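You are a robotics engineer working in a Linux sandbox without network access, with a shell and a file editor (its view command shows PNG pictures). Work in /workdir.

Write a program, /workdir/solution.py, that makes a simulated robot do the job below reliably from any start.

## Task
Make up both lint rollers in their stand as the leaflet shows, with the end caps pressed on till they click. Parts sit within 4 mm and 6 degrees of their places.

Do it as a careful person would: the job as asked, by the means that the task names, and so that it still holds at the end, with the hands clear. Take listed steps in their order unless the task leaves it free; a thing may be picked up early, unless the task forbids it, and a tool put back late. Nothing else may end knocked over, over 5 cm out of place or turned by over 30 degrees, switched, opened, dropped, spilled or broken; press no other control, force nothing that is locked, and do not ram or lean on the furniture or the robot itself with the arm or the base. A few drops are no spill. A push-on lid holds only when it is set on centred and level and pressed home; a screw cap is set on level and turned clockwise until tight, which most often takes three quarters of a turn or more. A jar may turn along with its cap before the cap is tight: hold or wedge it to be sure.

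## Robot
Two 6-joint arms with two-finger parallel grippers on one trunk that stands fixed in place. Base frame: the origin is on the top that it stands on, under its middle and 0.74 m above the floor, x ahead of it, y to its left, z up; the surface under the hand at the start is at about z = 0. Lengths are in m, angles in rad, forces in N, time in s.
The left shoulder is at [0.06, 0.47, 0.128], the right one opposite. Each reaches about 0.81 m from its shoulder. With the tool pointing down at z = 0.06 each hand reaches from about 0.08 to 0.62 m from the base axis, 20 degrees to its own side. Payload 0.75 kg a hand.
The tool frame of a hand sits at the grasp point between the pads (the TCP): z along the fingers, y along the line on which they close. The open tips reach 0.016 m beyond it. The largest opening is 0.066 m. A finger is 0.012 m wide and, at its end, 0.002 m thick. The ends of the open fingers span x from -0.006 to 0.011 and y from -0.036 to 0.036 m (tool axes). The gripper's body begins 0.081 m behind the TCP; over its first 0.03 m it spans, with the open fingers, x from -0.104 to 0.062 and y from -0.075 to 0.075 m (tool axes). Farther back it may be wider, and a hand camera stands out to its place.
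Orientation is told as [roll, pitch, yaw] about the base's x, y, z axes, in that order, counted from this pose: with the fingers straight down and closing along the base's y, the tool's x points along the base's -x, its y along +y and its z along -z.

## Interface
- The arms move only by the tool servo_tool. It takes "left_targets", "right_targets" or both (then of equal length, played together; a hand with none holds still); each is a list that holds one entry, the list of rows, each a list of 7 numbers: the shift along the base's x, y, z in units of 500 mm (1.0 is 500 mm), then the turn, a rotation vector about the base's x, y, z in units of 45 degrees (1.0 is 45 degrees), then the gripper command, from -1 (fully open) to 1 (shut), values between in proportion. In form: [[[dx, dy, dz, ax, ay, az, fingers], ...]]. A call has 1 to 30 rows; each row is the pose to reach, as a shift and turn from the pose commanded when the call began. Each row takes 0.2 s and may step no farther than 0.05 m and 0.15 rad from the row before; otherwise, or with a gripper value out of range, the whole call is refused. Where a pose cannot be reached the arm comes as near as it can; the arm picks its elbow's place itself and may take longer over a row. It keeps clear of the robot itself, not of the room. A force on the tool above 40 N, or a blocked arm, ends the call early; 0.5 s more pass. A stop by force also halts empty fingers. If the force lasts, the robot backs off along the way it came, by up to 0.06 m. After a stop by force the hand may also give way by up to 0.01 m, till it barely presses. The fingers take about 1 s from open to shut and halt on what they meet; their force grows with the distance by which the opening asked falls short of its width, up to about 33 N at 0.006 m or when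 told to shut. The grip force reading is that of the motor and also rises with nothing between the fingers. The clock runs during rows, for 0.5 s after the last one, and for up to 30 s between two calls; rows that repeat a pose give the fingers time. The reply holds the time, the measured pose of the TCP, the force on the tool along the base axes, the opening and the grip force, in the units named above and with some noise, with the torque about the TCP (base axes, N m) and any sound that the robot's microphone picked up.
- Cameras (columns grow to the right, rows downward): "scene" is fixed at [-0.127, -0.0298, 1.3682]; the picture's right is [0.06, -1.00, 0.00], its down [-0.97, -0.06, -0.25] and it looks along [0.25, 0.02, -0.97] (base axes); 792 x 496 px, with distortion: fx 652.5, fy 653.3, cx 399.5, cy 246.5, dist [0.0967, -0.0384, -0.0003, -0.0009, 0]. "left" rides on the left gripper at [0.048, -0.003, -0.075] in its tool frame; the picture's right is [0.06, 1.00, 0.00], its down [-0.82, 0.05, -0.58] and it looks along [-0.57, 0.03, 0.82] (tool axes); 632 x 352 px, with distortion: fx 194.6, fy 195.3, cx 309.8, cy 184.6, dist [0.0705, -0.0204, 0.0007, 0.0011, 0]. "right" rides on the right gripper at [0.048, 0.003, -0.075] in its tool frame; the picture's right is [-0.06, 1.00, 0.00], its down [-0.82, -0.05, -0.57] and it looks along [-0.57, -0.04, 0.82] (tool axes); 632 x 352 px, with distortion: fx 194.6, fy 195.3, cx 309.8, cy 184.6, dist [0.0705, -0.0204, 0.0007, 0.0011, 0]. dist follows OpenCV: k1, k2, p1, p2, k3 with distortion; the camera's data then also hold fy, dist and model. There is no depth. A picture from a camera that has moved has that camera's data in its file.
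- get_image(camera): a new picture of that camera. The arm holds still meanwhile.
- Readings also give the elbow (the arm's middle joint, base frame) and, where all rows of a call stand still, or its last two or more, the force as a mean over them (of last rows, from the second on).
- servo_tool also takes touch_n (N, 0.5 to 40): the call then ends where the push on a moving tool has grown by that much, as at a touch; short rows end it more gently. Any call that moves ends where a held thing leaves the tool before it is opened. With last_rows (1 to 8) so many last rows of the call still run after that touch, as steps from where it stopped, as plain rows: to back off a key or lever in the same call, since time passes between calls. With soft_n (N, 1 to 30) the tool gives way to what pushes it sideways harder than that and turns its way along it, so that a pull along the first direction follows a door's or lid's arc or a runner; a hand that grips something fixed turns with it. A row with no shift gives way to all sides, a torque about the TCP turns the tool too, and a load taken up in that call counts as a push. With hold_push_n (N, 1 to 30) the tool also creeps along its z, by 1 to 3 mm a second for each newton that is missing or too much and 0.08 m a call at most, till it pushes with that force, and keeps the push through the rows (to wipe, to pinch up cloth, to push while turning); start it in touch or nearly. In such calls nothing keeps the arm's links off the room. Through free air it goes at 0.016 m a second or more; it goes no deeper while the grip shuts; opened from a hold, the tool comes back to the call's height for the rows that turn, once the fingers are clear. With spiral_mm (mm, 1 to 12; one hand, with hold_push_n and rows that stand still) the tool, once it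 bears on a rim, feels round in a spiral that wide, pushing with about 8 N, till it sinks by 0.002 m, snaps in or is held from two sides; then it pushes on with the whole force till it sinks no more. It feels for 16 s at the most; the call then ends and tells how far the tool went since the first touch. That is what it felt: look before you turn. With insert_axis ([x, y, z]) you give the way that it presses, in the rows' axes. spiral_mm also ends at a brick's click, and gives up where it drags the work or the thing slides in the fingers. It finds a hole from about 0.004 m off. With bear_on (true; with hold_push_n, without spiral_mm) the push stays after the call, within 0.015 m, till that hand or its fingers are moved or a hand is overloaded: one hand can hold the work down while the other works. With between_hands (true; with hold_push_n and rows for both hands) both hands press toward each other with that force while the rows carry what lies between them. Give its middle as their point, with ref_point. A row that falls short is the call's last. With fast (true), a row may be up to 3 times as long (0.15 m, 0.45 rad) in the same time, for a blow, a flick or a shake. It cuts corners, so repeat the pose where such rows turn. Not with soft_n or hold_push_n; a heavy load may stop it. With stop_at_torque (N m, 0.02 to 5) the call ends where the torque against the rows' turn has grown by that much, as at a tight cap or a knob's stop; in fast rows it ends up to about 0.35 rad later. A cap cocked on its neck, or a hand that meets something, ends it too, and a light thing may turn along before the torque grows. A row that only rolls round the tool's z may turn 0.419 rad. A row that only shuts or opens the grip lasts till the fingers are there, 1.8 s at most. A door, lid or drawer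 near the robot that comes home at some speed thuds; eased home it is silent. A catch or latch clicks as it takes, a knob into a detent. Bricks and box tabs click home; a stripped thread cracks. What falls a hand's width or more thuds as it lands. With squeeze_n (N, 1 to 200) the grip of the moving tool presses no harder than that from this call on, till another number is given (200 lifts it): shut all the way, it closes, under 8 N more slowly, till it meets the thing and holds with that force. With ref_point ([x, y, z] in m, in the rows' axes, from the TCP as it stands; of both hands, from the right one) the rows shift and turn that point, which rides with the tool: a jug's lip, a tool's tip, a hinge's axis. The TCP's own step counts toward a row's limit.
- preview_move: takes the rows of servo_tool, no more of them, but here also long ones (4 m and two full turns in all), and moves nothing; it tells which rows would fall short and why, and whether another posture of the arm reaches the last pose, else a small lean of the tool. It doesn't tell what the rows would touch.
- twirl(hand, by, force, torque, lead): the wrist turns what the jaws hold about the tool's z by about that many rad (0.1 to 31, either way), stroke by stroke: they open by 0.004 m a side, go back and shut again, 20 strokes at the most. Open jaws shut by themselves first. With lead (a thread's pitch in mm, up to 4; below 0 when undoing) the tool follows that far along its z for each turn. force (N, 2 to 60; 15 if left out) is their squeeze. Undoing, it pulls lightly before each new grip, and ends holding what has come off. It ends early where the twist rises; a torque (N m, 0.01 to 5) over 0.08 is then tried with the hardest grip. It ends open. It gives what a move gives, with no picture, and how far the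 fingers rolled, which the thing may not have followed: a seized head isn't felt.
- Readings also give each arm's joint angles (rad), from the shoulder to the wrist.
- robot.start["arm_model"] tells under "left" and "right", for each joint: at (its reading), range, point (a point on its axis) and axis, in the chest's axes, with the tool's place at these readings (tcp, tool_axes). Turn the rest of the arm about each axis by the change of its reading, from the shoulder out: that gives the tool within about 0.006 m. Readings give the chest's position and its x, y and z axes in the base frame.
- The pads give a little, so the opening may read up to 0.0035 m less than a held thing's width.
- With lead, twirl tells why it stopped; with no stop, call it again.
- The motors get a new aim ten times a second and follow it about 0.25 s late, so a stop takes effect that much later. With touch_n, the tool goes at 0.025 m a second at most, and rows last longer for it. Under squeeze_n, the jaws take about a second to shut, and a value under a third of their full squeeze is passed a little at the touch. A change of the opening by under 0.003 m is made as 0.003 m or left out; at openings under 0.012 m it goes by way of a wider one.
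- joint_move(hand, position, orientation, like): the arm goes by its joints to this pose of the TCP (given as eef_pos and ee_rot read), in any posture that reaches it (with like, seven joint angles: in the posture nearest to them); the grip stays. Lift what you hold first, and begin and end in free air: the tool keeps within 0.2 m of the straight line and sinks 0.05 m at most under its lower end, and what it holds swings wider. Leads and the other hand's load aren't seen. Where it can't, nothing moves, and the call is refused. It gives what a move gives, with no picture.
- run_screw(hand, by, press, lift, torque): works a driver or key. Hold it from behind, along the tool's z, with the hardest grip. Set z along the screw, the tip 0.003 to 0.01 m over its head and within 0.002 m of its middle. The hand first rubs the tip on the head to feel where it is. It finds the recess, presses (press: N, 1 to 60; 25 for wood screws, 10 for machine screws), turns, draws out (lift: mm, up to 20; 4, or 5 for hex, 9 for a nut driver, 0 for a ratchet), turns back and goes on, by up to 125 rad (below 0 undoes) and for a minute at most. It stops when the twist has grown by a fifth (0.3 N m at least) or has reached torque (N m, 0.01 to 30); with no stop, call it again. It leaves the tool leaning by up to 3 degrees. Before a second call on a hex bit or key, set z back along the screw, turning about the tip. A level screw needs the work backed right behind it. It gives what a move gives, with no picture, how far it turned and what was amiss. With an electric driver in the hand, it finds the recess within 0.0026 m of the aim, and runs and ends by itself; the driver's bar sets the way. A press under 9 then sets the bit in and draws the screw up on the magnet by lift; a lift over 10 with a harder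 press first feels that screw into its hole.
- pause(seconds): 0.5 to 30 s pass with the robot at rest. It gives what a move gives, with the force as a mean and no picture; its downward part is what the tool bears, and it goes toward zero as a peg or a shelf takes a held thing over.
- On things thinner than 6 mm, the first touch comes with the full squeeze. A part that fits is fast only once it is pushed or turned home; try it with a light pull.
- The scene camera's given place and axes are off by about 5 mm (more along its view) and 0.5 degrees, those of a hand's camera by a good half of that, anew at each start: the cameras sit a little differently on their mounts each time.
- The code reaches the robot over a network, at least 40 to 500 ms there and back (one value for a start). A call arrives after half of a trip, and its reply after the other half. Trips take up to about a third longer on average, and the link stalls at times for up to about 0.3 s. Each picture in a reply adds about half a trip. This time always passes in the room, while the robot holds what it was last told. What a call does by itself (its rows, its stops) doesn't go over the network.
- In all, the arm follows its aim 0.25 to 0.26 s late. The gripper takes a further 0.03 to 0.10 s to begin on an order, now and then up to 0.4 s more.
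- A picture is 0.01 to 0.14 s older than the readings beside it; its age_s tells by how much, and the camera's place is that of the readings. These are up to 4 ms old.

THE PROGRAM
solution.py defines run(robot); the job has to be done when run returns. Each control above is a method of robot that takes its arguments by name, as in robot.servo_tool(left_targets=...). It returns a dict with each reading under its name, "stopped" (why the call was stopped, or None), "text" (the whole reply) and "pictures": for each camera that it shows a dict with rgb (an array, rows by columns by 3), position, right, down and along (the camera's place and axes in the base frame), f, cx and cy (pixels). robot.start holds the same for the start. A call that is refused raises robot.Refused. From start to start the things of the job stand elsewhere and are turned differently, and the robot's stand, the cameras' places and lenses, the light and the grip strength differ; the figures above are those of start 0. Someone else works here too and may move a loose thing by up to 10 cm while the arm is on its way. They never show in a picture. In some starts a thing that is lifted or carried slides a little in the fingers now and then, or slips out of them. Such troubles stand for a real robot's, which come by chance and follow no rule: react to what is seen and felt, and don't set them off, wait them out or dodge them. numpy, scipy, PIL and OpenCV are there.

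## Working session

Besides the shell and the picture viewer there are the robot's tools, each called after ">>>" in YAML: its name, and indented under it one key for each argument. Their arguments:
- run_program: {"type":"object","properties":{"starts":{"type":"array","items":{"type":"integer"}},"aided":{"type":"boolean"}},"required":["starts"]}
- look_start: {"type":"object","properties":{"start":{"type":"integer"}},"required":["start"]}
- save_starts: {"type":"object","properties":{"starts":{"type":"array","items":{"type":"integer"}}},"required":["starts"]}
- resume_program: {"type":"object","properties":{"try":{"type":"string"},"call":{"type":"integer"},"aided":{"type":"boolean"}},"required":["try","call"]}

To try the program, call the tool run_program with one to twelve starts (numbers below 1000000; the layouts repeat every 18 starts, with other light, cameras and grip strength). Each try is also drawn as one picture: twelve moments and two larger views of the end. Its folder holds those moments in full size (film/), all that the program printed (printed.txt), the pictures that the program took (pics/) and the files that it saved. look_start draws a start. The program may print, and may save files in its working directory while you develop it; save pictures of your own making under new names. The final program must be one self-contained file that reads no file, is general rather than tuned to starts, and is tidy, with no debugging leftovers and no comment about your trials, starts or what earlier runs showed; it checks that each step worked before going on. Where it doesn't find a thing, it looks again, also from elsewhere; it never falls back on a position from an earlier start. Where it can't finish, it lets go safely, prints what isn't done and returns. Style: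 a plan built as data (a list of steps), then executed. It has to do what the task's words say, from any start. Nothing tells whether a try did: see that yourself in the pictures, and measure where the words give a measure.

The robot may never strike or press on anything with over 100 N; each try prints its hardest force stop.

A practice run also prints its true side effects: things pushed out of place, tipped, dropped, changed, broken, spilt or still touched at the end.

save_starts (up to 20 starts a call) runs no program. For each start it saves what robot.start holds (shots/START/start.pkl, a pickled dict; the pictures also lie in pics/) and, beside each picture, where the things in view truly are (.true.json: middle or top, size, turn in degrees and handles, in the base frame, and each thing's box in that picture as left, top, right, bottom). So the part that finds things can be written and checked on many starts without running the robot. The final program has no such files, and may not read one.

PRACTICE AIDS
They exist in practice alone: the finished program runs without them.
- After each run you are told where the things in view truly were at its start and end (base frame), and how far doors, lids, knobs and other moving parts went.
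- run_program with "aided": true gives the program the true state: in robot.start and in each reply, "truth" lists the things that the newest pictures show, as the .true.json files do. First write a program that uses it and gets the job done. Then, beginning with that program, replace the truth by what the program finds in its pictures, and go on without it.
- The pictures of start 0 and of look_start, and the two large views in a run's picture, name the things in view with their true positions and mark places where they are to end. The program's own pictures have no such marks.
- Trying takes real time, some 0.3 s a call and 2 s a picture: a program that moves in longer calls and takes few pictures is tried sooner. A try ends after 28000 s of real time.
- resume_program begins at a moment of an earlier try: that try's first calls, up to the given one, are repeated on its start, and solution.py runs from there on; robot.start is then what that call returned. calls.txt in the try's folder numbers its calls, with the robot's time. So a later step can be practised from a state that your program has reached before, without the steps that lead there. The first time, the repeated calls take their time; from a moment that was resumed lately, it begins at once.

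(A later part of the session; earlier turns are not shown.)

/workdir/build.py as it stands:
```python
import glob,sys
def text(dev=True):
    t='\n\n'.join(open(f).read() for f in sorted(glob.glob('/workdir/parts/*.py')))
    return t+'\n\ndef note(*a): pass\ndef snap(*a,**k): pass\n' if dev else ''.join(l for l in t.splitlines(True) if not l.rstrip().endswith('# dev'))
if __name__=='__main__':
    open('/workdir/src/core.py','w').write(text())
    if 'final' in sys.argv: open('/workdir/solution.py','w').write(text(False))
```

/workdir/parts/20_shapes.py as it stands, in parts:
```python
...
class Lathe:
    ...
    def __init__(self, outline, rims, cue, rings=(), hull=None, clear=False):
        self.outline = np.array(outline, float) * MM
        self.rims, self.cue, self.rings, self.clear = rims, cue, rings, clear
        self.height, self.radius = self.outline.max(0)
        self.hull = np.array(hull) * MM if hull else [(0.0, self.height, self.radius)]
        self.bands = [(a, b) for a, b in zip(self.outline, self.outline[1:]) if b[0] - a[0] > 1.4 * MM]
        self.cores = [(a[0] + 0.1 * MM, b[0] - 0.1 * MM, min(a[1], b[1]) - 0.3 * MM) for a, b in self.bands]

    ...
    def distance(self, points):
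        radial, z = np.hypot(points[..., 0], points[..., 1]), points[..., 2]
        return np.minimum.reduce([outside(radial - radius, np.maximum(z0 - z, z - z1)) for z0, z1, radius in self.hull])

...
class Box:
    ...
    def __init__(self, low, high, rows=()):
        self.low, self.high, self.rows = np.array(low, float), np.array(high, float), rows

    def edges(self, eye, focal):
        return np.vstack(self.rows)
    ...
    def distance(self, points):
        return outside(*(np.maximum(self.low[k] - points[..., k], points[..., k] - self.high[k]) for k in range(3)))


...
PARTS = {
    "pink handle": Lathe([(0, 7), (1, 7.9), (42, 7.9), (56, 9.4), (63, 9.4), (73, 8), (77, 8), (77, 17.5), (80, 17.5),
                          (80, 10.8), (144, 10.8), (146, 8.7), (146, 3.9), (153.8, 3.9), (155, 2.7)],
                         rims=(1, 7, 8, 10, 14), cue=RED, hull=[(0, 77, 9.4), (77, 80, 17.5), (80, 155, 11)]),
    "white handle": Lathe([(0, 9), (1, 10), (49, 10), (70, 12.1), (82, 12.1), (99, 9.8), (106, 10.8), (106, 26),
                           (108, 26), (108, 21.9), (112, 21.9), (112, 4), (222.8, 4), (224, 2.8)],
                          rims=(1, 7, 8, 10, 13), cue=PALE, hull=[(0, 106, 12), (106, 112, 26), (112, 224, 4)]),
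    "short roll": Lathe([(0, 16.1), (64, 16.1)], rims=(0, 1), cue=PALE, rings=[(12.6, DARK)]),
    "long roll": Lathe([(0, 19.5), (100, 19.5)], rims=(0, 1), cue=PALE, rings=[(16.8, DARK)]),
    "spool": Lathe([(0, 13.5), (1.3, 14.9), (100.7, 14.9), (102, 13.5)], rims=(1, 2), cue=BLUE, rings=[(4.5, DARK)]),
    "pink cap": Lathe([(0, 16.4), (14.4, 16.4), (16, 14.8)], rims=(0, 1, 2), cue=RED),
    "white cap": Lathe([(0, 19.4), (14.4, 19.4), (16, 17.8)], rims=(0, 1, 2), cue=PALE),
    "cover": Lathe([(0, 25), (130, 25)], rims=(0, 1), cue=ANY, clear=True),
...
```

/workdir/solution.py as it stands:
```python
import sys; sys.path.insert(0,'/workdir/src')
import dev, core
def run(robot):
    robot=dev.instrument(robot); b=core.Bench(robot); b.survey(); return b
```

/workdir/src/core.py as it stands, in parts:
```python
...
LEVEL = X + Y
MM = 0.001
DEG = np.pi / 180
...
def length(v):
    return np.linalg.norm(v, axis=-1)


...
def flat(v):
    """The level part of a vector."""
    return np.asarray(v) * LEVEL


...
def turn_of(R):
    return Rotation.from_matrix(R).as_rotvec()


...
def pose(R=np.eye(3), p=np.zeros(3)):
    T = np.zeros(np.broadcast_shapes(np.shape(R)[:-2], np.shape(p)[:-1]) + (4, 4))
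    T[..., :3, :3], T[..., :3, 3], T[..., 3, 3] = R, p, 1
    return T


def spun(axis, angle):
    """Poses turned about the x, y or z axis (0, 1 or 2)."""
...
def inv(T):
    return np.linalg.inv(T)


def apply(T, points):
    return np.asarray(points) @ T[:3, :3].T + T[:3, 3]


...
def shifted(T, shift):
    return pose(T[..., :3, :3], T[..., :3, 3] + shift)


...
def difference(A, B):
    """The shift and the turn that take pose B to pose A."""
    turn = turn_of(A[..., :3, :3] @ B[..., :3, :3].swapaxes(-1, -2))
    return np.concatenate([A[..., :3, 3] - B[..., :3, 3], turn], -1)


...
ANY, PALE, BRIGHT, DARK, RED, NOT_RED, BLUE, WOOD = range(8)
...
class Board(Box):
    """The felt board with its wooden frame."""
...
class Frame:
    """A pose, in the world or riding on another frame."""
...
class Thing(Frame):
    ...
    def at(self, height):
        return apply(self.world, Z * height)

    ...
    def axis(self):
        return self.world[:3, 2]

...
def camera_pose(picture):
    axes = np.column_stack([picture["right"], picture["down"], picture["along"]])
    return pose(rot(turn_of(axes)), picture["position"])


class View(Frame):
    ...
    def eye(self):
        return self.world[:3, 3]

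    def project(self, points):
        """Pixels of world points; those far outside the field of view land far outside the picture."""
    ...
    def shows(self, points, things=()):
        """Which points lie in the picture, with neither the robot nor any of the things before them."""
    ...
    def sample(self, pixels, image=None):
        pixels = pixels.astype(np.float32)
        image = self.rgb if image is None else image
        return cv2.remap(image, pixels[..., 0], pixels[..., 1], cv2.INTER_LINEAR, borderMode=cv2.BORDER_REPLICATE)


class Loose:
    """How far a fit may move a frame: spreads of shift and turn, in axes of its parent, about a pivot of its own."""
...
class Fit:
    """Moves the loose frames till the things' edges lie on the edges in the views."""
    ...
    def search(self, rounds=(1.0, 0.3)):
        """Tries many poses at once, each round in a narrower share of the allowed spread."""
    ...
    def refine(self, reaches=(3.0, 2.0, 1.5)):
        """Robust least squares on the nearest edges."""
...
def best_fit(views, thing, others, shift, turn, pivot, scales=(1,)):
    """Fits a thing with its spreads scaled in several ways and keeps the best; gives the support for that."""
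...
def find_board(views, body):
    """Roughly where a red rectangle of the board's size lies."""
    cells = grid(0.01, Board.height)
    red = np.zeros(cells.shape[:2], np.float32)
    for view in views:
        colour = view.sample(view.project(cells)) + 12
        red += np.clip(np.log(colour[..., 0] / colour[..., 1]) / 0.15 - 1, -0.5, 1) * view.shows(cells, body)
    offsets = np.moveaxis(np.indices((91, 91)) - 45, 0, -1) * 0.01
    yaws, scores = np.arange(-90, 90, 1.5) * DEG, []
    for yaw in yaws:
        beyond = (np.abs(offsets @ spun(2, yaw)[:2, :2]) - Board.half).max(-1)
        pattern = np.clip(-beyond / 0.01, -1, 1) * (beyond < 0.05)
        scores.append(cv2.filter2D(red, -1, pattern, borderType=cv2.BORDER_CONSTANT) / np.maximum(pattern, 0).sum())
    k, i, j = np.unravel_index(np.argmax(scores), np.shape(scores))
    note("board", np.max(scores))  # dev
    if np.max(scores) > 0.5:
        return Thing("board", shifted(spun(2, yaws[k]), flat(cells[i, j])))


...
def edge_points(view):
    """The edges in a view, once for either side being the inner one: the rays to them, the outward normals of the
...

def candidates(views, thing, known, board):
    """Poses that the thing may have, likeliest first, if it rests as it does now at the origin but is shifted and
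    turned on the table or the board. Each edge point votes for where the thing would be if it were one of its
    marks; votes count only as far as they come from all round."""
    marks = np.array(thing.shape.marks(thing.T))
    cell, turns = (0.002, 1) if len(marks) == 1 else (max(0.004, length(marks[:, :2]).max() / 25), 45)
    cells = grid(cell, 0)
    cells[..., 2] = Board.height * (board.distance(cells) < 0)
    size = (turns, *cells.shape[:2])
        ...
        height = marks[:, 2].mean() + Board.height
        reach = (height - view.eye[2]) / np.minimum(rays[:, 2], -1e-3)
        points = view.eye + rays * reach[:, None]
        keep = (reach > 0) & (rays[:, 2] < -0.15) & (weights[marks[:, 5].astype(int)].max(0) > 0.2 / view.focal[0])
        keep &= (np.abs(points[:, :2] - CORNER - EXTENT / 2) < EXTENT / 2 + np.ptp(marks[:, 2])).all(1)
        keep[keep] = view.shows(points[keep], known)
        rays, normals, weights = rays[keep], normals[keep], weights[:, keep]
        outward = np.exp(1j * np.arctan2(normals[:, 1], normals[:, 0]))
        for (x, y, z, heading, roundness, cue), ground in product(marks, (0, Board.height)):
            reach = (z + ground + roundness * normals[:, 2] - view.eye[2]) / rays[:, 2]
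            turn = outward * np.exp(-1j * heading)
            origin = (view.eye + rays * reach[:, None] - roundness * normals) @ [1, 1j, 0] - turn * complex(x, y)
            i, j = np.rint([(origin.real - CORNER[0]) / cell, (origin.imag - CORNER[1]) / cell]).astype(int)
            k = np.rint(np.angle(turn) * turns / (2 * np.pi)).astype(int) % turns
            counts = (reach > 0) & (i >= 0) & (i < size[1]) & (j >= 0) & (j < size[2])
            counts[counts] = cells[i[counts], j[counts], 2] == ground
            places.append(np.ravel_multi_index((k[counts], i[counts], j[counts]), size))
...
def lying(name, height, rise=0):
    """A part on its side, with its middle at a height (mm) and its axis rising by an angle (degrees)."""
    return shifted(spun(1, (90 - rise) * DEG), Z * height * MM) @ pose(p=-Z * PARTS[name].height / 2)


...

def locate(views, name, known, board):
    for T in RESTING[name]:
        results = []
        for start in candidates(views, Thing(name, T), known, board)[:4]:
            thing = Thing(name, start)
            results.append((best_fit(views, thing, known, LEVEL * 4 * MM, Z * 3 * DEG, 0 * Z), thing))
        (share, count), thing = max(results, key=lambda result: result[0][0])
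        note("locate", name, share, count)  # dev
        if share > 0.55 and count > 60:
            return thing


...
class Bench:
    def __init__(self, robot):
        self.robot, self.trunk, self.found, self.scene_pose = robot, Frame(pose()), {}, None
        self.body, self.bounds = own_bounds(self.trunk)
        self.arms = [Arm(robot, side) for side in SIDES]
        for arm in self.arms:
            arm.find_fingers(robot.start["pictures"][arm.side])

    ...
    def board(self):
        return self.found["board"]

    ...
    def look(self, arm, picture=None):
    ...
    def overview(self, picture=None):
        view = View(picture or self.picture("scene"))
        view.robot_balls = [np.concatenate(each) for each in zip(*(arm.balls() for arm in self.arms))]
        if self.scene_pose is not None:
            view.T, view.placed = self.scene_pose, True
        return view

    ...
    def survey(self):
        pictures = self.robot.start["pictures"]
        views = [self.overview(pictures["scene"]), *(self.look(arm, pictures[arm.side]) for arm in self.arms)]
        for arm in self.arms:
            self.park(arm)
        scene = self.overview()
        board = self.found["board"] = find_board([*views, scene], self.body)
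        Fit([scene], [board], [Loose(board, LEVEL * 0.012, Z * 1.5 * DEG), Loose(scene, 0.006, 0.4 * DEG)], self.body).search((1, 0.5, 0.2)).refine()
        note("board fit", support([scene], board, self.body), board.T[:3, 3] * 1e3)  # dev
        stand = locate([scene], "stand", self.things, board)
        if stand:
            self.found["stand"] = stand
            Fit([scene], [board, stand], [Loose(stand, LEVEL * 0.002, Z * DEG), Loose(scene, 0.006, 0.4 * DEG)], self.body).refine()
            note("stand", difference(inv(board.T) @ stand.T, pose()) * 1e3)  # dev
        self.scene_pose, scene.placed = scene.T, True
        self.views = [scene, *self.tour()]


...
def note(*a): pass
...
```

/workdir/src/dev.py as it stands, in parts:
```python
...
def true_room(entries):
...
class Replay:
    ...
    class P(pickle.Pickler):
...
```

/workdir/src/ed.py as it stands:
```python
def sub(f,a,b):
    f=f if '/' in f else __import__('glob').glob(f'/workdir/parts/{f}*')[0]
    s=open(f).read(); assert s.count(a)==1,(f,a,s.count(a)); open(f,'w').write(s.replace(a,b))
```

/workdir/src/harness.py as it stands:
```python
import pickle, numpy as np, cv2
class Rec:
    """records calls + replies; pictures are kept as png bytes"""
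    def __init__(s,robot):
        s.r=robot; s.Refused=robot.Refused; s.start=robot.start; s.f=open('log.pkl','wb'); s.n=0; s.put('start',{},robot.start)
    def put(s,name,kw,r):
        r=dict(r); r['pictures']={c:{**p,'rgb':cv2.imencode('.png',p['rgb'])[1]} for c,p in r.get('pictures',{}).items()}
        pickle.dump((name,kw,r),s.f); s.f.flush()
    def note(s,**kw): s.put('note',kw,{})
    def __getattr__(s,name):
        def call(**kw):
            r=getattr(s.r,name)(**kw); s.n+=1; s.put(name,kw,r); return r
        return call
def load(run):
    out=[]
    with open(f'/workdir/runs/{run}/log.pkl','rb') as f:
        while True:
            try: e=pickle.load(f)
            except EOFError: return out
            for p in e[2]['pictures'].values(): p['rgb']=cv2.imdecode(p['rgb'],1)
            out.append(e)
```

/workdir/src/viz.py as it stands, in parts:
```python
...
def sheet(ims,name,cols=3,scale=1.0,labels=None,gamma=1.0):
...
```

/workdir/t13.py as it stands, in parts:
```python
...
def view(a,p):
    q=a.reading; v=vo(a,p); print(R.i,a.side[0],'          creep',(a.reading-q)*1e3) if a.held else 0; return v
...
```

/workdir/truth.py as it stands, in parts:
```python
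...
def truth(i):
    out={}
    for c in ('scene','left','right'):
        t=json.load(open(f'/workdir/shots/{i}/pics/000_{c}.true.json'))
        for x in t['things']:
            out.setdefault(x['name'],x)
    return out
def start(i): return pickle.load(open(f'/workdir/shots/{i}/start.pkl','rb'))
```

View /workdir/pics/a.png

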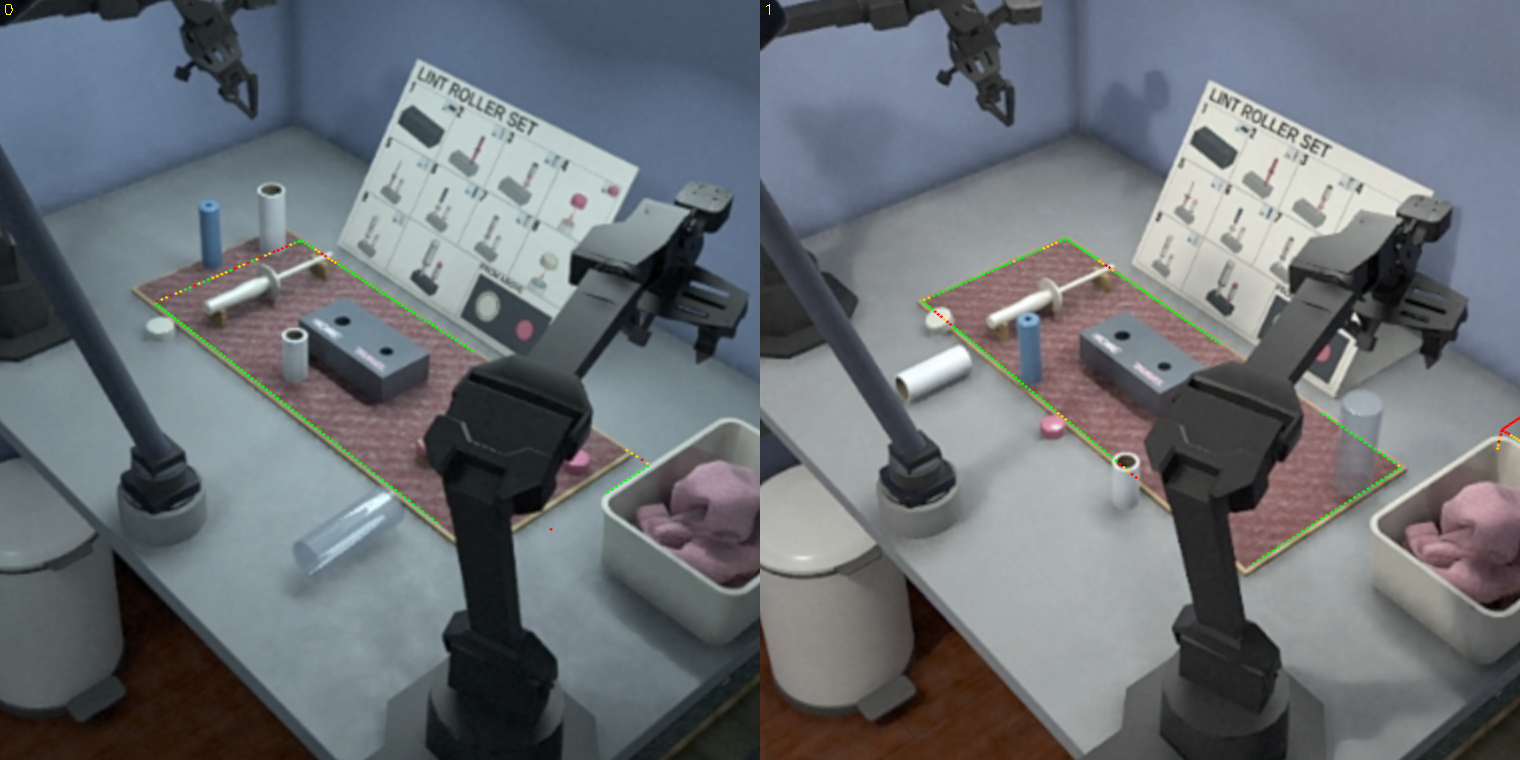

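```bash
cd /workdir && python3 - <<'E'
import sys; sys.path.insert(0,'src')
from ed import sub
sub('70','''    """Roughly where a red rectangle of the board's size lies."""''','''    """Roughly where a red rectangle of the board's size lies; views whose pose is unsure count for little."""''')
sub('70','''        red += np.clip(np.log(colour[..., 0] / colour[..., 1]) / 0.15 - 1, -0.5, 1) * view.shows(cells, body)''',
'''        weight = view.shows(cells, body) * (1 if view.placed else 0.15)
        red += weight * np.clip(np.log(colour[..., 0] / colour[..., 1]) / 0.1 - 1, -1, 1)''')
sub('70','''np.max(scores) > 0.5:''','''np.max(scores) > 0.1:''')
sub('70','''def candidates(views, thing, known, board):''','''def candidates(views, thing, known, board, grounds):''')
sub('70','''product(marks, (0, Board.height))''','''product(marks, grounds)''')
sub('70','''known, board)[:4]''','''known, board, GROUNDS.get(name, (0, Board.height)))[:4]''')
sub('70','''

def locate(''','''GROUNDS = {"stand": [Board.height], "leaflet": [0], "tub": [0]}


def locate(''')
sub('75','''        if self.scene_pose is not None:
            view.T, view.placed = self.scene_pose, True
''','''        view.T, view.placed = self.scene_pose, True
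''')
sub('75','''        self.robot, self.trunk, self.found, self.scene_pose = robot, Frame(pose()), {}, None
''','''        self.robot, self.trunk, self.found = robot, Frame(pose()), {}
        self.scene_pose = camera_pose(robot.start["pictures"]["scene"])
''')
sub('75','''        Fit([scene], [board], [Loose(board, LEVEL * 0.012, Z * 1.5 * DEG), Loose(scene, 0.006, 0.4 * DEG)], self.body).search((1, 0.5, 0.2)).refine()
''','''        best_fit([scene], board, self.body, LEVEL * 4 * MM, Z * 0.7 * DEG, 0 * Z)
''')
E
python3 build.py; cat > t28.py <<'E'
import sys,time; sys.path.insert(0,'src')
from dev import *; from truth import *
core.note=lambda *a: print(*[round(x,2) if isinstance(x,float) else x for x in a],end=' ') if a[0]!='look' else None
for i in range(18):
    class R: start=start(i)
    B=Bench(R); th,fx,ground=true_room(list(truth(i).values())); P=R.start['pictures']
    sv=B.overview(P['scene']); vs=[sv]+[B.look(a,P[a.side]) for a in B.arms]
    t=time.time(); b=find_board(vs,B.body); d0=difference(b.T,th['board'].T)*1e3
    s=best_fit([sv],b,B.body,LEVEL*.004,Z*.7*DEG,0*Z)
    st=locate([sv],'stand',[b,*B.body],b)
    print('|',i,d0[[0,1,5]],(difference(b.T,th['board'].T)*1e3)[[0,1,5]],np.round(s,2).tolist(),st and (difference(inv(b.T)@st.T,pose())*1e3)[[0,1,5]],round(time.time()-t,2))
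E
python3 t28.py
```

```text
board 1.07 locate stand 0.9 188 | 0 [  5.  12.   0.] [ 6.2  4.3  8.7] [0.96, 161.0] [ 0.1 -1.   0.9] 1.12
board 0.96 locate stand 0.35 208 | 1 [ 15.   2.   0.] [14.3  3.7 -3.4] [0.63, 185.0] None 0.69
board 0.83 locate stand 0.33 197 | 2 [-5. 12.  0.] [-5.2  6.6  5.8] [0.76, 154.0] None 0.69
board 0.95 locate stand 0.36 187 | 3 [  5.  12.   0.] [ 10.9  12.9   1.5] [0.87, 149.0] None 0.76
board 0.78 locate stand 0.45 208 | 4 [  5.  22.   0.] [  7.7  18.6 -11. ] [0.73, 193.0] None 0.71
board 1.0 locate stand 0.41 208 | 5 [ 15.  22.   0.] [18.4 18.1 -6.1] [0.77, 179.0] None 0.7
board 0.97 locate stand 0.55 208 | 6 [ -5. -18.   0.] [ -1.6 -17.3  11.8] [0.38, 220.0] [    1.9    -3.6 -3111.3] 0.77
board 0.98 locate stand 0.31 195 | 7 [ 5. -8.  0.] [  9.9  -2.2 -10.3] [0.86, 177.0] None 0.71
board 0.88 locate stand 0.37 208 | 8 [ 5.  2.  0.] [ 0.   3.6  5.9] [0.87, 170.0] None 0.76
board 1.0 locate stand 0.34 208 | 9 [ 25.  12.   0.] [25.7  6.6 -6.4] [0.62, 194.0] None 0.76
board 0.96 locate stand 0.37 147 | 10 [-5. -8.  0.] [ -4.9 -12.8   5.5] [0.49, 181.0] None 0.85
board 0.99 locate stand 0.51 208 | 11 [ 15.  32.   0.] [18.6 31.  -3.4] [0.63, 191.0] None 0.7
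board 0.83 locate stand 0.86 178 | 12 [  5.  12.   0.] [ 5.9 18.8 -3.9] [0.68, 152.0] [ 1.2 -5.4  1.8] 0.85
board 0.99 locate stand 0.8 208 | 13 [-5.  2.  0.] [-6.6  1.7  4. ] [0.73, 182.0] [-0.9 -1.1 -4.3] 0.7
board 1.08 locate stand 0.78 208 | 14 [-15.  12.   0.] [-12.2  15.2  10.5] [0.62, 218.0] [-1.2 -2.3 -8. ] 0.76
board 0.87 locate stand 0.33 175 | 15 [ 5.  2.  0.] [ 0.5  3.8 -2.2] [0.68, 173.0] None 0.66
board 0.87 locate stand 0.88 183 | 16 [ 5.  2.  0.] [ 1.8 -1.2 -3.7] [0.95, 162.0] [-0.1  0.5 -0.4] 1.03
board 0.84 locate stand 0.37 208 | 17 [-5.  2.  0.] [  1.7  -4.2 -10.1] [0.68, 183.0] None 0.69
```

```bash
cd /workdir && cat > t31.py <<'E'
import sys,time; sys.path.insert(0,'src')
from dev import *; from truth import *
ims=[]
for i in map(int,sys.argv[1:]):
    class R: start=start(i)
    B=Bench(R); th,fx,ground=true_room(list(truth(i).values())); P=R.start['pictures']
    sv=B.overview(P['scene'])
    rays,normals,w=edge_points(sv); px=np.rint(sv.project(sv.eye+rays)).astype(int)
    im=sv.rgb.copy(); e=np.zeros(im.shape[:2]); np.maximum.at(e,(px[:,1],px[:,0]),w[ANY]*sv.focal[0])
    c=sv.project(th['board'].at(0)).astype(int); sl=np.s_[max(c[1]-110,0):c[1]+110,max(c[0]-170,0):c[0]+170]
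    ims+=[im[sl].astype(np.uint8),np.clip(e[sl]*300,0,255).astype(np.uint8)]
viz.sheet(ims,'a',2,2.2,gamma=.8)
E
python3 t31.py 1 8 17
```

```text
(no output)
```

View /workdir/pics/a.png

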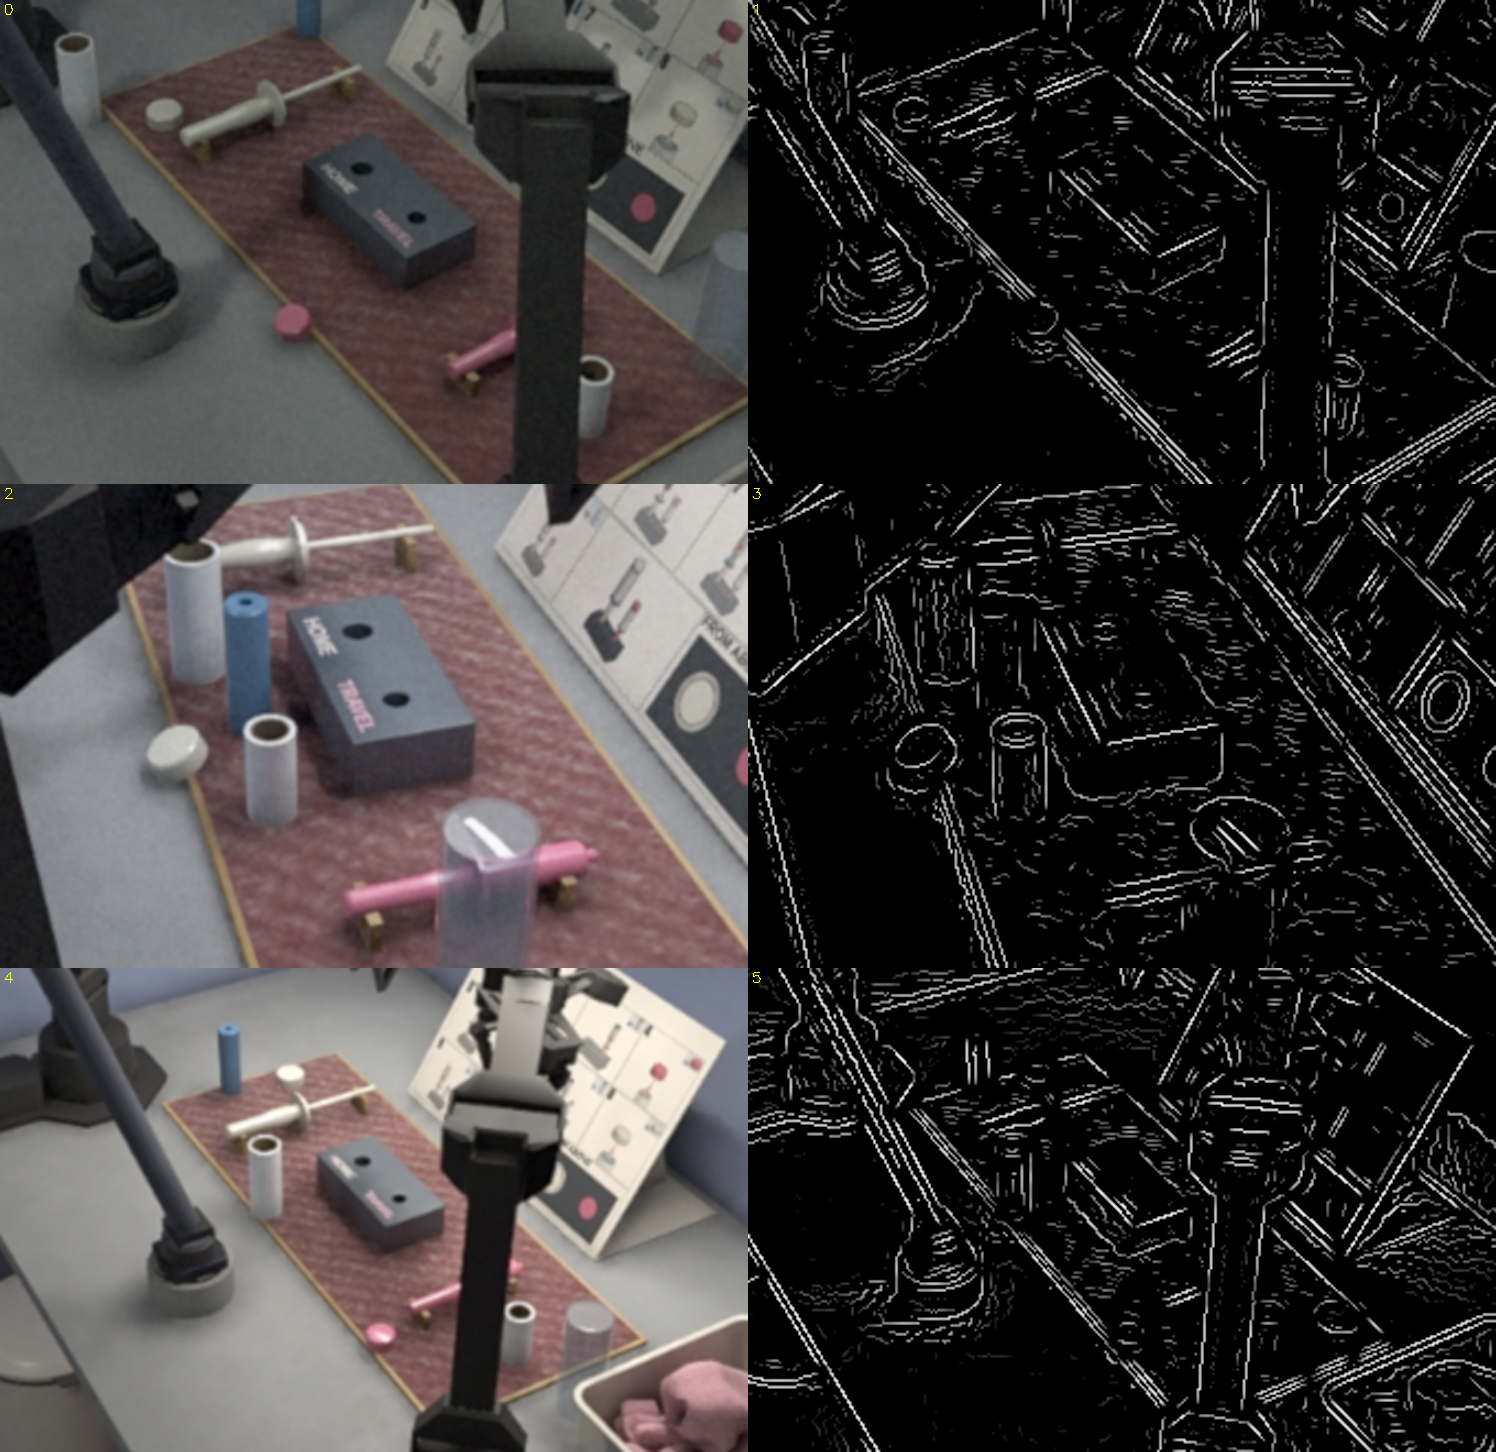

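```bash
cd /workdir && cp parts/70_search.py /tmp/70_hough.py && cat > parts/70_search.py <<'E'
# ---------------------------------------------------------------------------------------------
# Searching the bench for things
# ---------------------------------------------------------------------------------------------

CORNER, EXTENT = np.array([-0.1, -0.7]), np.array([0.9, 1.4])       # the part of the top that is searched


def lying(name, height, rise=0):
    """A part on its side, with its middle at a height (mm) and its axis rising by an angle (degrees)."""
    return shifted(spun(1, (90 - rise) * DEG), Z * height * MM) @ pose(p=-Z * PARTS[name].height / 2)


# For each thing: the mix of the logarithms of red, green and blue in which it stands out from what is round it,
# its width, and the ways in which it can rest.
Looks = namedtuple("Looks", "tint width rests")
WHITE, PINK = (0.3, 0.7, 0), (1.6, -1.2, 0.4)
LOOKS = {
    "board": Looks((1, -1, 0), 0.28, [pose()]),
    "stand": Looks((-1, 1, 0), 0.085, [pose()]),
    "leaflet": Looks(WHITE, 0.25, [spun(1, 29.3 * DEG)]),
    "tub": Looks((1, 0, 0), 0.2, [pose()]),
    "spool": Looks((-1, 0, 1), 0.03, [pose(), lying("spool", 15)]),
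    "pink handle": Looks(PINK, 0.025, [lying("pink handle", 22), lying("pink handle", 17.4, 7),
                                       lying("pink handle", 17.6, -6)]),
    "pink cap": Looks(PINK, 0.033, [pose(), lying("pink cap", 16.4)]),
    "white handle": Looks(WHITE, 0.03, [lying("white handle", 29.5), lying("white handle", 27, 8.5),
                                        lying("white handle", 24.5, -11)]),
    "long roll": Looks(WHITE, 0.04, [pose(), lying("long roll", 19.5)]),
    "short roll": Looks(WHITE, 0.033, [pose(), lying("short roll", 16)]),
    "white cap": Looks((1, 0.5, -0.5), 0.04, [pose(), lying("white cap", 19.4)]),
    "cover": Looks((-1, 0, 2), 0.05, [pose(), lying("cover", 25)]),
}


def lattice(corner, counts, cell, z):
    x, y = np.indices(counts) * cell
    return np.stack([x + corner[0], y + corner[1], 0 * x + z], -1)


def open_ground(view, known):
    """Where in a view nothing that is known stands before the ground (1), with a margin."""
    pixels = lattice((1, 1), view.size // 3, 3, 0)[..., :2].swapaxes(0, 1)
    rays = view.rays(pixels)
    ends = view.eye + rays * np.minimum((view.eye[2] - 4 * MM) / np.maximum(-rays[:, 2:], 1e-3), 3)
    seen = cv2.erode(view.shows(ends, known).reshape(pixels.shape[:2]).astype(np.float32), np.ones((3, 3)))
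    return cv2.resize(seen, tuple(view.size))


def standing_out(views, masks, looks, cells, cell):
    """How much a thing's tint stands out at each cell, as a mean over the views; an unplaced view counts for little."""
    window = np.ones((int((1.5 * looks.width + 0.02) / cell) | 1,) * 2)
    total, weights = 0, 0.1
    for view, mask in zip(views, masks):
        pixels = view.project(cells)
        seen = view.sample(pixels, mask) > 0.9
        level = np.log(cv2.blur(view.sample(pixels), (3, 3)) + 12) @ np.float32(looks.tint)
        around = cv2.morphologyEx(np.where(seen, level, np.float32(99)), cv2.MORPH_OPEN, window)
        weight = seen * (1 if view.placed else 0.15)
        total, weights = total + weight * np.tanh((level - around) / 0.35), weights + weight
    return total / weights


def candidates(views, masks, thing):
    """Scores and poses for a thing that rests as it does now at the origin, but shifted and turned: layer by layer,
    its tint has to stand out inside it and not round it."""
    looks = LOOKS[thing.name]
    cell, shell = np.clip(looks.width / 12, 0.004, 0.01), np.clip(looks.width / 3, 0.015, 0.04)
    corners = apply(thing.T, thing.shape.corners)
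    half = int((length(corners[:, :2]).max() + shell) / cell)
    upright = thing.name in PARTS and abs(thing.axis[2]) > 0.9
    yaws = np.arange(0, 360, 360 if upright else np.clip(200 // half, 2, 10))
    size, scores, volume = np.rint(EXTENT / cell).astype(int), 0, 0
    low, high = max(corners[:, 2].min(), 0), corners[:, 2].max()
    shares = [0.5] if high < 0.02 or (thing.name in PARTS and not upright) else [0.15, 0.5, 0.85, 1.2]
    for z in low + (high - low) * np.array(shares):
        layer = standing_out(views, masks, looks, lattice(CORNER, size, cell, z + 4 * MM), cell).astype(np.float32)
        beyond = thing.distance(lattice(-half * cell * LEVEL, (2 * half + 1,) * 2, cell, z))
        inside = np.clip(0.5 - beyond / cell, 0, 1)
        pattern = (inside - 0.5 * (1 - inside) * (beyond < shell)).astype(np.float32)
        turns = (cv2.getRotationMatrix2D((half, half), float(yaw), 1) for yaw in yaws)
        scores += np.array([cv2.filter2D(layer, -1, cv2.warpAffine(pattern, turn, pattern.shape),
                                         borderType=cv2.BORDER_CONSTANT) for turn in turns])
        volume += inside.sum()
        layers.append(layer)  # dev
    peaks = np.argwhere((scores == ndimage.maximum_filter(scores, 9, mode="wrap")) & (scores > 0.5 * scores.max()))
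    return [(scores[k, i, j] / volume, shifted(spun(2, yaws[k] * DEG), [*CORNER + cell * np.array([i, j]), 0]) @ thing.T)
            for k, i, j in peaks[np.argsort(-scores[tuple(peaks.T)])][:6]]


layers = []  # dev


def locate(views, name, known, board):
    masks = [open_ground(view, [thing for thing in known if thing is not board or name in ("leaflet", "tub")])
             for view in views]
    results = []
    for T in LOOKS[name].rests:
        for score, start in candidates(views, masks, Thing(name, T)):
            thing = Thing(name, start)
            pivot = thing.shape.corners.mean(0)
            if board and board.distance(flat(apply(start, pivot))) < 0:
                thing.T = shifted(start, Z * Board.height)
            share, count = best_fit([view for view in views if view.placed], thing, known, LEVEL * 4 * MM, Z * 0.004 / length(thing.shape.corners - pivot).max(), pivot)
            results.append((score, share, count, thing))
    results.sort(key=lambda result: -result[0] * result[1])
    note("locate", name, [np.round(r[:3], 2).tolist() for r in results[:3]])  # dev
    return results[0][3]
E
python3 - <<'E'
import sys,re; sys.path.insert(0,'src')
from ed import sub
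s=open('parts/20_shapes.py').read()
s=re.sub(r'    def marks\(self, T\):.*?\n\n(?=    def hides)','',s,flags=re.S)
open('parts/20_shapes.py','w').write(s)
sub('20','''        self.hull = np.array(hull)''','''        self.corners = np.array([*product((-self.radius, self.radius), (-self.radius, self.radius), (0, self.height))])
        self.hull = np.array(hull)''')
sub('20','''np.array(high, float), rows
''','''np.array(high, float), rows
        self.corners = np.array([*product(*zip(low, high))])
''')
E
python3 build.py; sed -i 's/b=find_board(vs,B.body)/b=locate(vs,"board",B.body,None)/' t28.py; python3 t28.py
```

```text
locate board [[0.5, 0.74, 161.0], [0.5, 0.74, 161.0], [0.32, 0.18, 174.0]] locate stand [[0.44, 0.89, 188.0], [0.44, 0.68, 187.0], [0.23, 0.21, 208.0]] | 0 [    6.1    20.1 -3133. ] [    6.1    19.  -3132.8] [0.74, 161.0] [  -0.    15.6 3133.4] 0.95
locate board [[0.44, 0.63, 185.0], [0.43, 0.63, 185.0], [0.34, 0.19, 169.0]] locate stand [[0.35, 0.29, 208.0], [0.35, 0.28, 208.0], [0.22, 0.27, 208.0]] | 1 [   14.2     4.   3138.2] [   14.3     3.8  3138.1] [0.63, 185.0] [  -8.9  -33.1 -114.8] 0.85
locate board [[0.35, 0.3, 153.0], [0.35, 0.29, 154.0], [0.21, 0.19, 71.0]] locate stand [[0.26, 0.24, 208.0], [0.19, 0.27, 207.0], [0.26, 0.19, 208.0]] | 2 [ 10.4  12.7  62.2] [ 11.   12.6  60.6] [0.31, 153.0] [    6.4  -315.9 -1464.9] 0.91
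locate board [[0.43, 0.87, 149.0], [0.43, 0.87, 149.0], [0.33, 0.26, 161.0]] locate stand [[0.39, 0.22, 182.0], [0.39, 0.22, 181.0], [0.25, 0.26, 207.0]] | 3 [   10.8    12.9 -3140.1] [   10.9    13.  -3140. ] [0.87, 149.0] [ -0.4  14.5 331.9] 0.88
locate board [[0.4, 0.73, 193.0], [0.4, 0.73, 193.0], [0.33, 0.14, 200.0]] locate stand [[0.31, 0.36, 208.0], [0.31, 0.34, 208.0], [0.32, 0.3, 208.0]] | 4 [    7.7    18.5  3130.7] [    7.8    18.4  3130.3] [0.73, 193.0] [  -1.1  -60.1 1249.4] 0.85
locate board [[0.4, 0.31, 180.0], [0.4, 0.31, 180.0], [0.34, 0.25, 173.0]] locate stand [[0.28, 0.33, 208.0], [0.28, 0.32, 208.0], [0.29, 0.27, 208.0]] | 5 [   13.3    19.6 -3089.2] [   18.3    18.   3137.7] [0.76, 179.0] [  -47.2   405.5 -1568. ] 0.95
locate board [[0.37, 0.37, 220.0], [0.37, 0.38, 222.0], [0.27, 0.17, 214.0]] locate stand [[0.14, 0.32, 208.0], [0.14, 0.32, 208.0], [0.15, 0.17, 208.0]] | 6 [   -1.5   -19.9 -3129.9] [    1.    -22.8 -3116.8] [0.48, 219.0] [  49.2  -14.  -688.8] 0.94
locate board [[0.41, 0.85, 177.0], [0.41, 0.85, 177.0], [0.28, 0.15, 172.0]] locate stand [[0.38, 0.29, 208.0], [0.38, 0.29, 208.0]] | 7 [   9.9   -2.2 3131.4] [  10.    -2.1 3131.1] [0.86, 177.0] [  -55.9   397.2 -1568.3] 0.93
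locate board [[0.38, 0.87, 170.0], [0.38, 0.87, 170.0], [0.32, 0.74, 139.0]] locate stand [[0.36, 0.37, 194.0], [0.36, 0.36, 190.0], [0.26, 0.23, 208.0]] | 8 [    0.      3.6 -3135.7] [    0.      3.7 -3135.6] [0.87, 170.0] [  -0.3  -37.3 3132.8] 0.88
locate board [[0.39, 0.62, 194.0], [0.39, 0.62, 194.0], [0.33, 0.2, 196.0]] locate stand [[0.28, 0.36, 208.0], [0.28, 0.34, 208.0], [0.26, 0.23, 208.0]] | 9 [   25.3     6.6  3135.1] [   25.7     6.4  3134.5] [0.62, 194.0] [   37.6  -198.7 -1016.7] 0.86
locate board [[0.42, 0.46, 182.0], [0.42, 0.45, 183.0], [0.22, 0.15, 172.0]] locate stand [[0.3, 0.23, 208.0], [0.3, 0.22, 208.0], [0.16, 0.23, 207.0]] | 10 [-5.  10.1  5.4] [-5.   9.   5.6] [0.46, 182.0] [  23.    10.3  170.5] 0.94
locate board [[0.45, 0.33, 191.0], [0.44, 0.33, 191.0], [0.33, 0.15, 202.0]] locate stand [[0.37, 0.43, 202.0], [0.37, 0.35, 202.0], [0.32, 0.31, 200.0]] | 11 [    8.8    32.2  3085.2] [   18.6    31.   3136.6] [0.63, 191.0] [  -11.2     3.8 -2956. ] 0.86
locate board [[0.42, 0.68, 152.0], [0.42, 0.68, 152.0], [0.24, 0.12, 188.0]] locate stand [[0.26, 0.29, 208.0], [0.37, 0.18, 208.0], [0.26, 0.25, 208.0]] | 12 [    5.9    19.9  3137.9] [    5.9    19.7  3137.7] [0.68, 152.0] [ -16.2 -239.4 -693.9] 0.97
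locate board [[0.45, 0.73, 182.0], [0.44, 0.73, 182.0], [0.24, 0.19, 172.0]] locate stand [[0.38, 0.24, 208.0], [0.38, 0.23, 208.0], [0.36, 0.21, 208.0]] | 13 [   -6.6     2.  -3137.9] [   -6.6     1.7 -3137.5] [0.73, 182.0] [  -19.4   -15.6 -3137.8] 0.82
locate board [[0.52, 0.62, 218.0], [0.52, 0.62, 218.0], [0.31, 0.15, 226.0]] locate stand [[0.41, 0.77, 208.0], [0.41, 0.35, 208.0], [0.35, 0.19, 208.0]] | 14 [  -12.2    15.2 -3131.2] [  -12.3    15.2 -3130.9] [0.62, 218.0] [    0.9     1.9  3133.9] 0.87
locate board [[0.34, 0.66, 173.0], [0.34, 0.66, 173.0], [0.32, 0.27, 185.0]] locate stand [[0.23, 0.35, 208.0], [0.23, 0.34, 208.0], [0.21, 0.35, 202.0]] | 15 [    0.5     5.4  3139.5] [    0.3     4.3  3139.1] [0.67, 173.0] [   55.8  -209.3 -1410.4] 1.01
locate board [[0.43, 0.92, 163.0], [0.43, 0.92, 163.0], [0.31, 0.19, 176.0]] locate stand [[0.44, 0.88, 183.0], [0.44, 0.69, 183.0], [0.25, 0.2, 208.0]] | 16 [    1.8     0.7  3137.7] [   1.7   -1.3 3137.8] [0.95, 162.0] [   0.1   -0.5 3140.8] 0.89
locate board [[0.41, 0.68, 184.0], [0.41, 0.68, 184.0], [0.34, 0.19, 194.0]] locate stand [[0.28, 0.31, 208.0], [0.28, 0.29, 208.0], [0.26, 0.31, 209.0]] | 17 [   1.7   -4.2 3131.8] [   1.8   -4.5 3131.4] [0.68, 183.0] [  -7.1  -46.5 -147.1] 0.93
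```

```bash
cd /workdir && cat > t31.py <<'E'
import sys,time; sys.path.insert(0,'src')
from dev import *; from truth import *
ims=[]
for i in map(int,sys.argv[1:]):
    class R: start=start(i)
    B=Bench(R); th,fx,ground=true_room(list(truth(i).values())); P=R.start['pictures']
    sv=B.overview(P['scene']); b=locate([sv],"board",B.body,None); 
    core.layers[:]=core.layers[-1:]
    masks=[open_ground(sv,B.body)]
    c=candidates([sv],masks,Thing('stand',pose()))
    print(i,[(round(s,2),(T[:2,3]-b.T[:2,3])*1e3,round(turn_of(T[:3,:3])[2]/DEG)) for s,T in c])
    ims+=[cv2.resize(np.clip(l[::-1,::-1]*255,0,255).astype(np.uint8),(392,252)) for l in core.layers[:4]]
viz.sheet(ims,'a',4,1)
E
python3 t31.py 1 4 8 17
```

```text
1 [(0.35, array([ 10.4,  29.3]), -10), (0.35, array([ 10.4,  29.3]), 170), (0.27, array([  60. , -395.7]), -80), (0.27, array([  60. , -395.7]), 100), (0.22, array([-46.3, 234.7]), 70), (0.22, array([-46.3, 234.7]), -110)]
4 [(0.32, array([ 22.9,  33.8]), -10), (0.32, array([ 22.9,  33.8]), 170), (0.31, array([  1.7,  48. ]), -110), (0.31, array([  1.7,  48. ]), 70), (0.24, array([  58.4, -412.4]), -70), (0.24, array([  58.4, -412.4]), 110)]
8 [(0.36, array([ 10. ,  36.7]), 0), (0.36, array([ 10. ,  36.7]), 180), (0.29, array([ 144.5, -190. ]), -20), (0.29, array([ 144.5, -190. ]), 160), (0.26, array([   2.9, -218.3]), 160), (0.26, array([   2.9, -218.3]), -20)]
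17 [(0.28, array([  8.7,  44.2]), -10), (0.28, array([  8.7,  44.2]), 170), (0.26, array([  65.4, -352.5]), 140), (0.26, array([  65.4, -352.5]), -40), (0.22, array([-90.5, 150.4]), -20), (0.22, array([-90.5, 150.4]), 160)]
```

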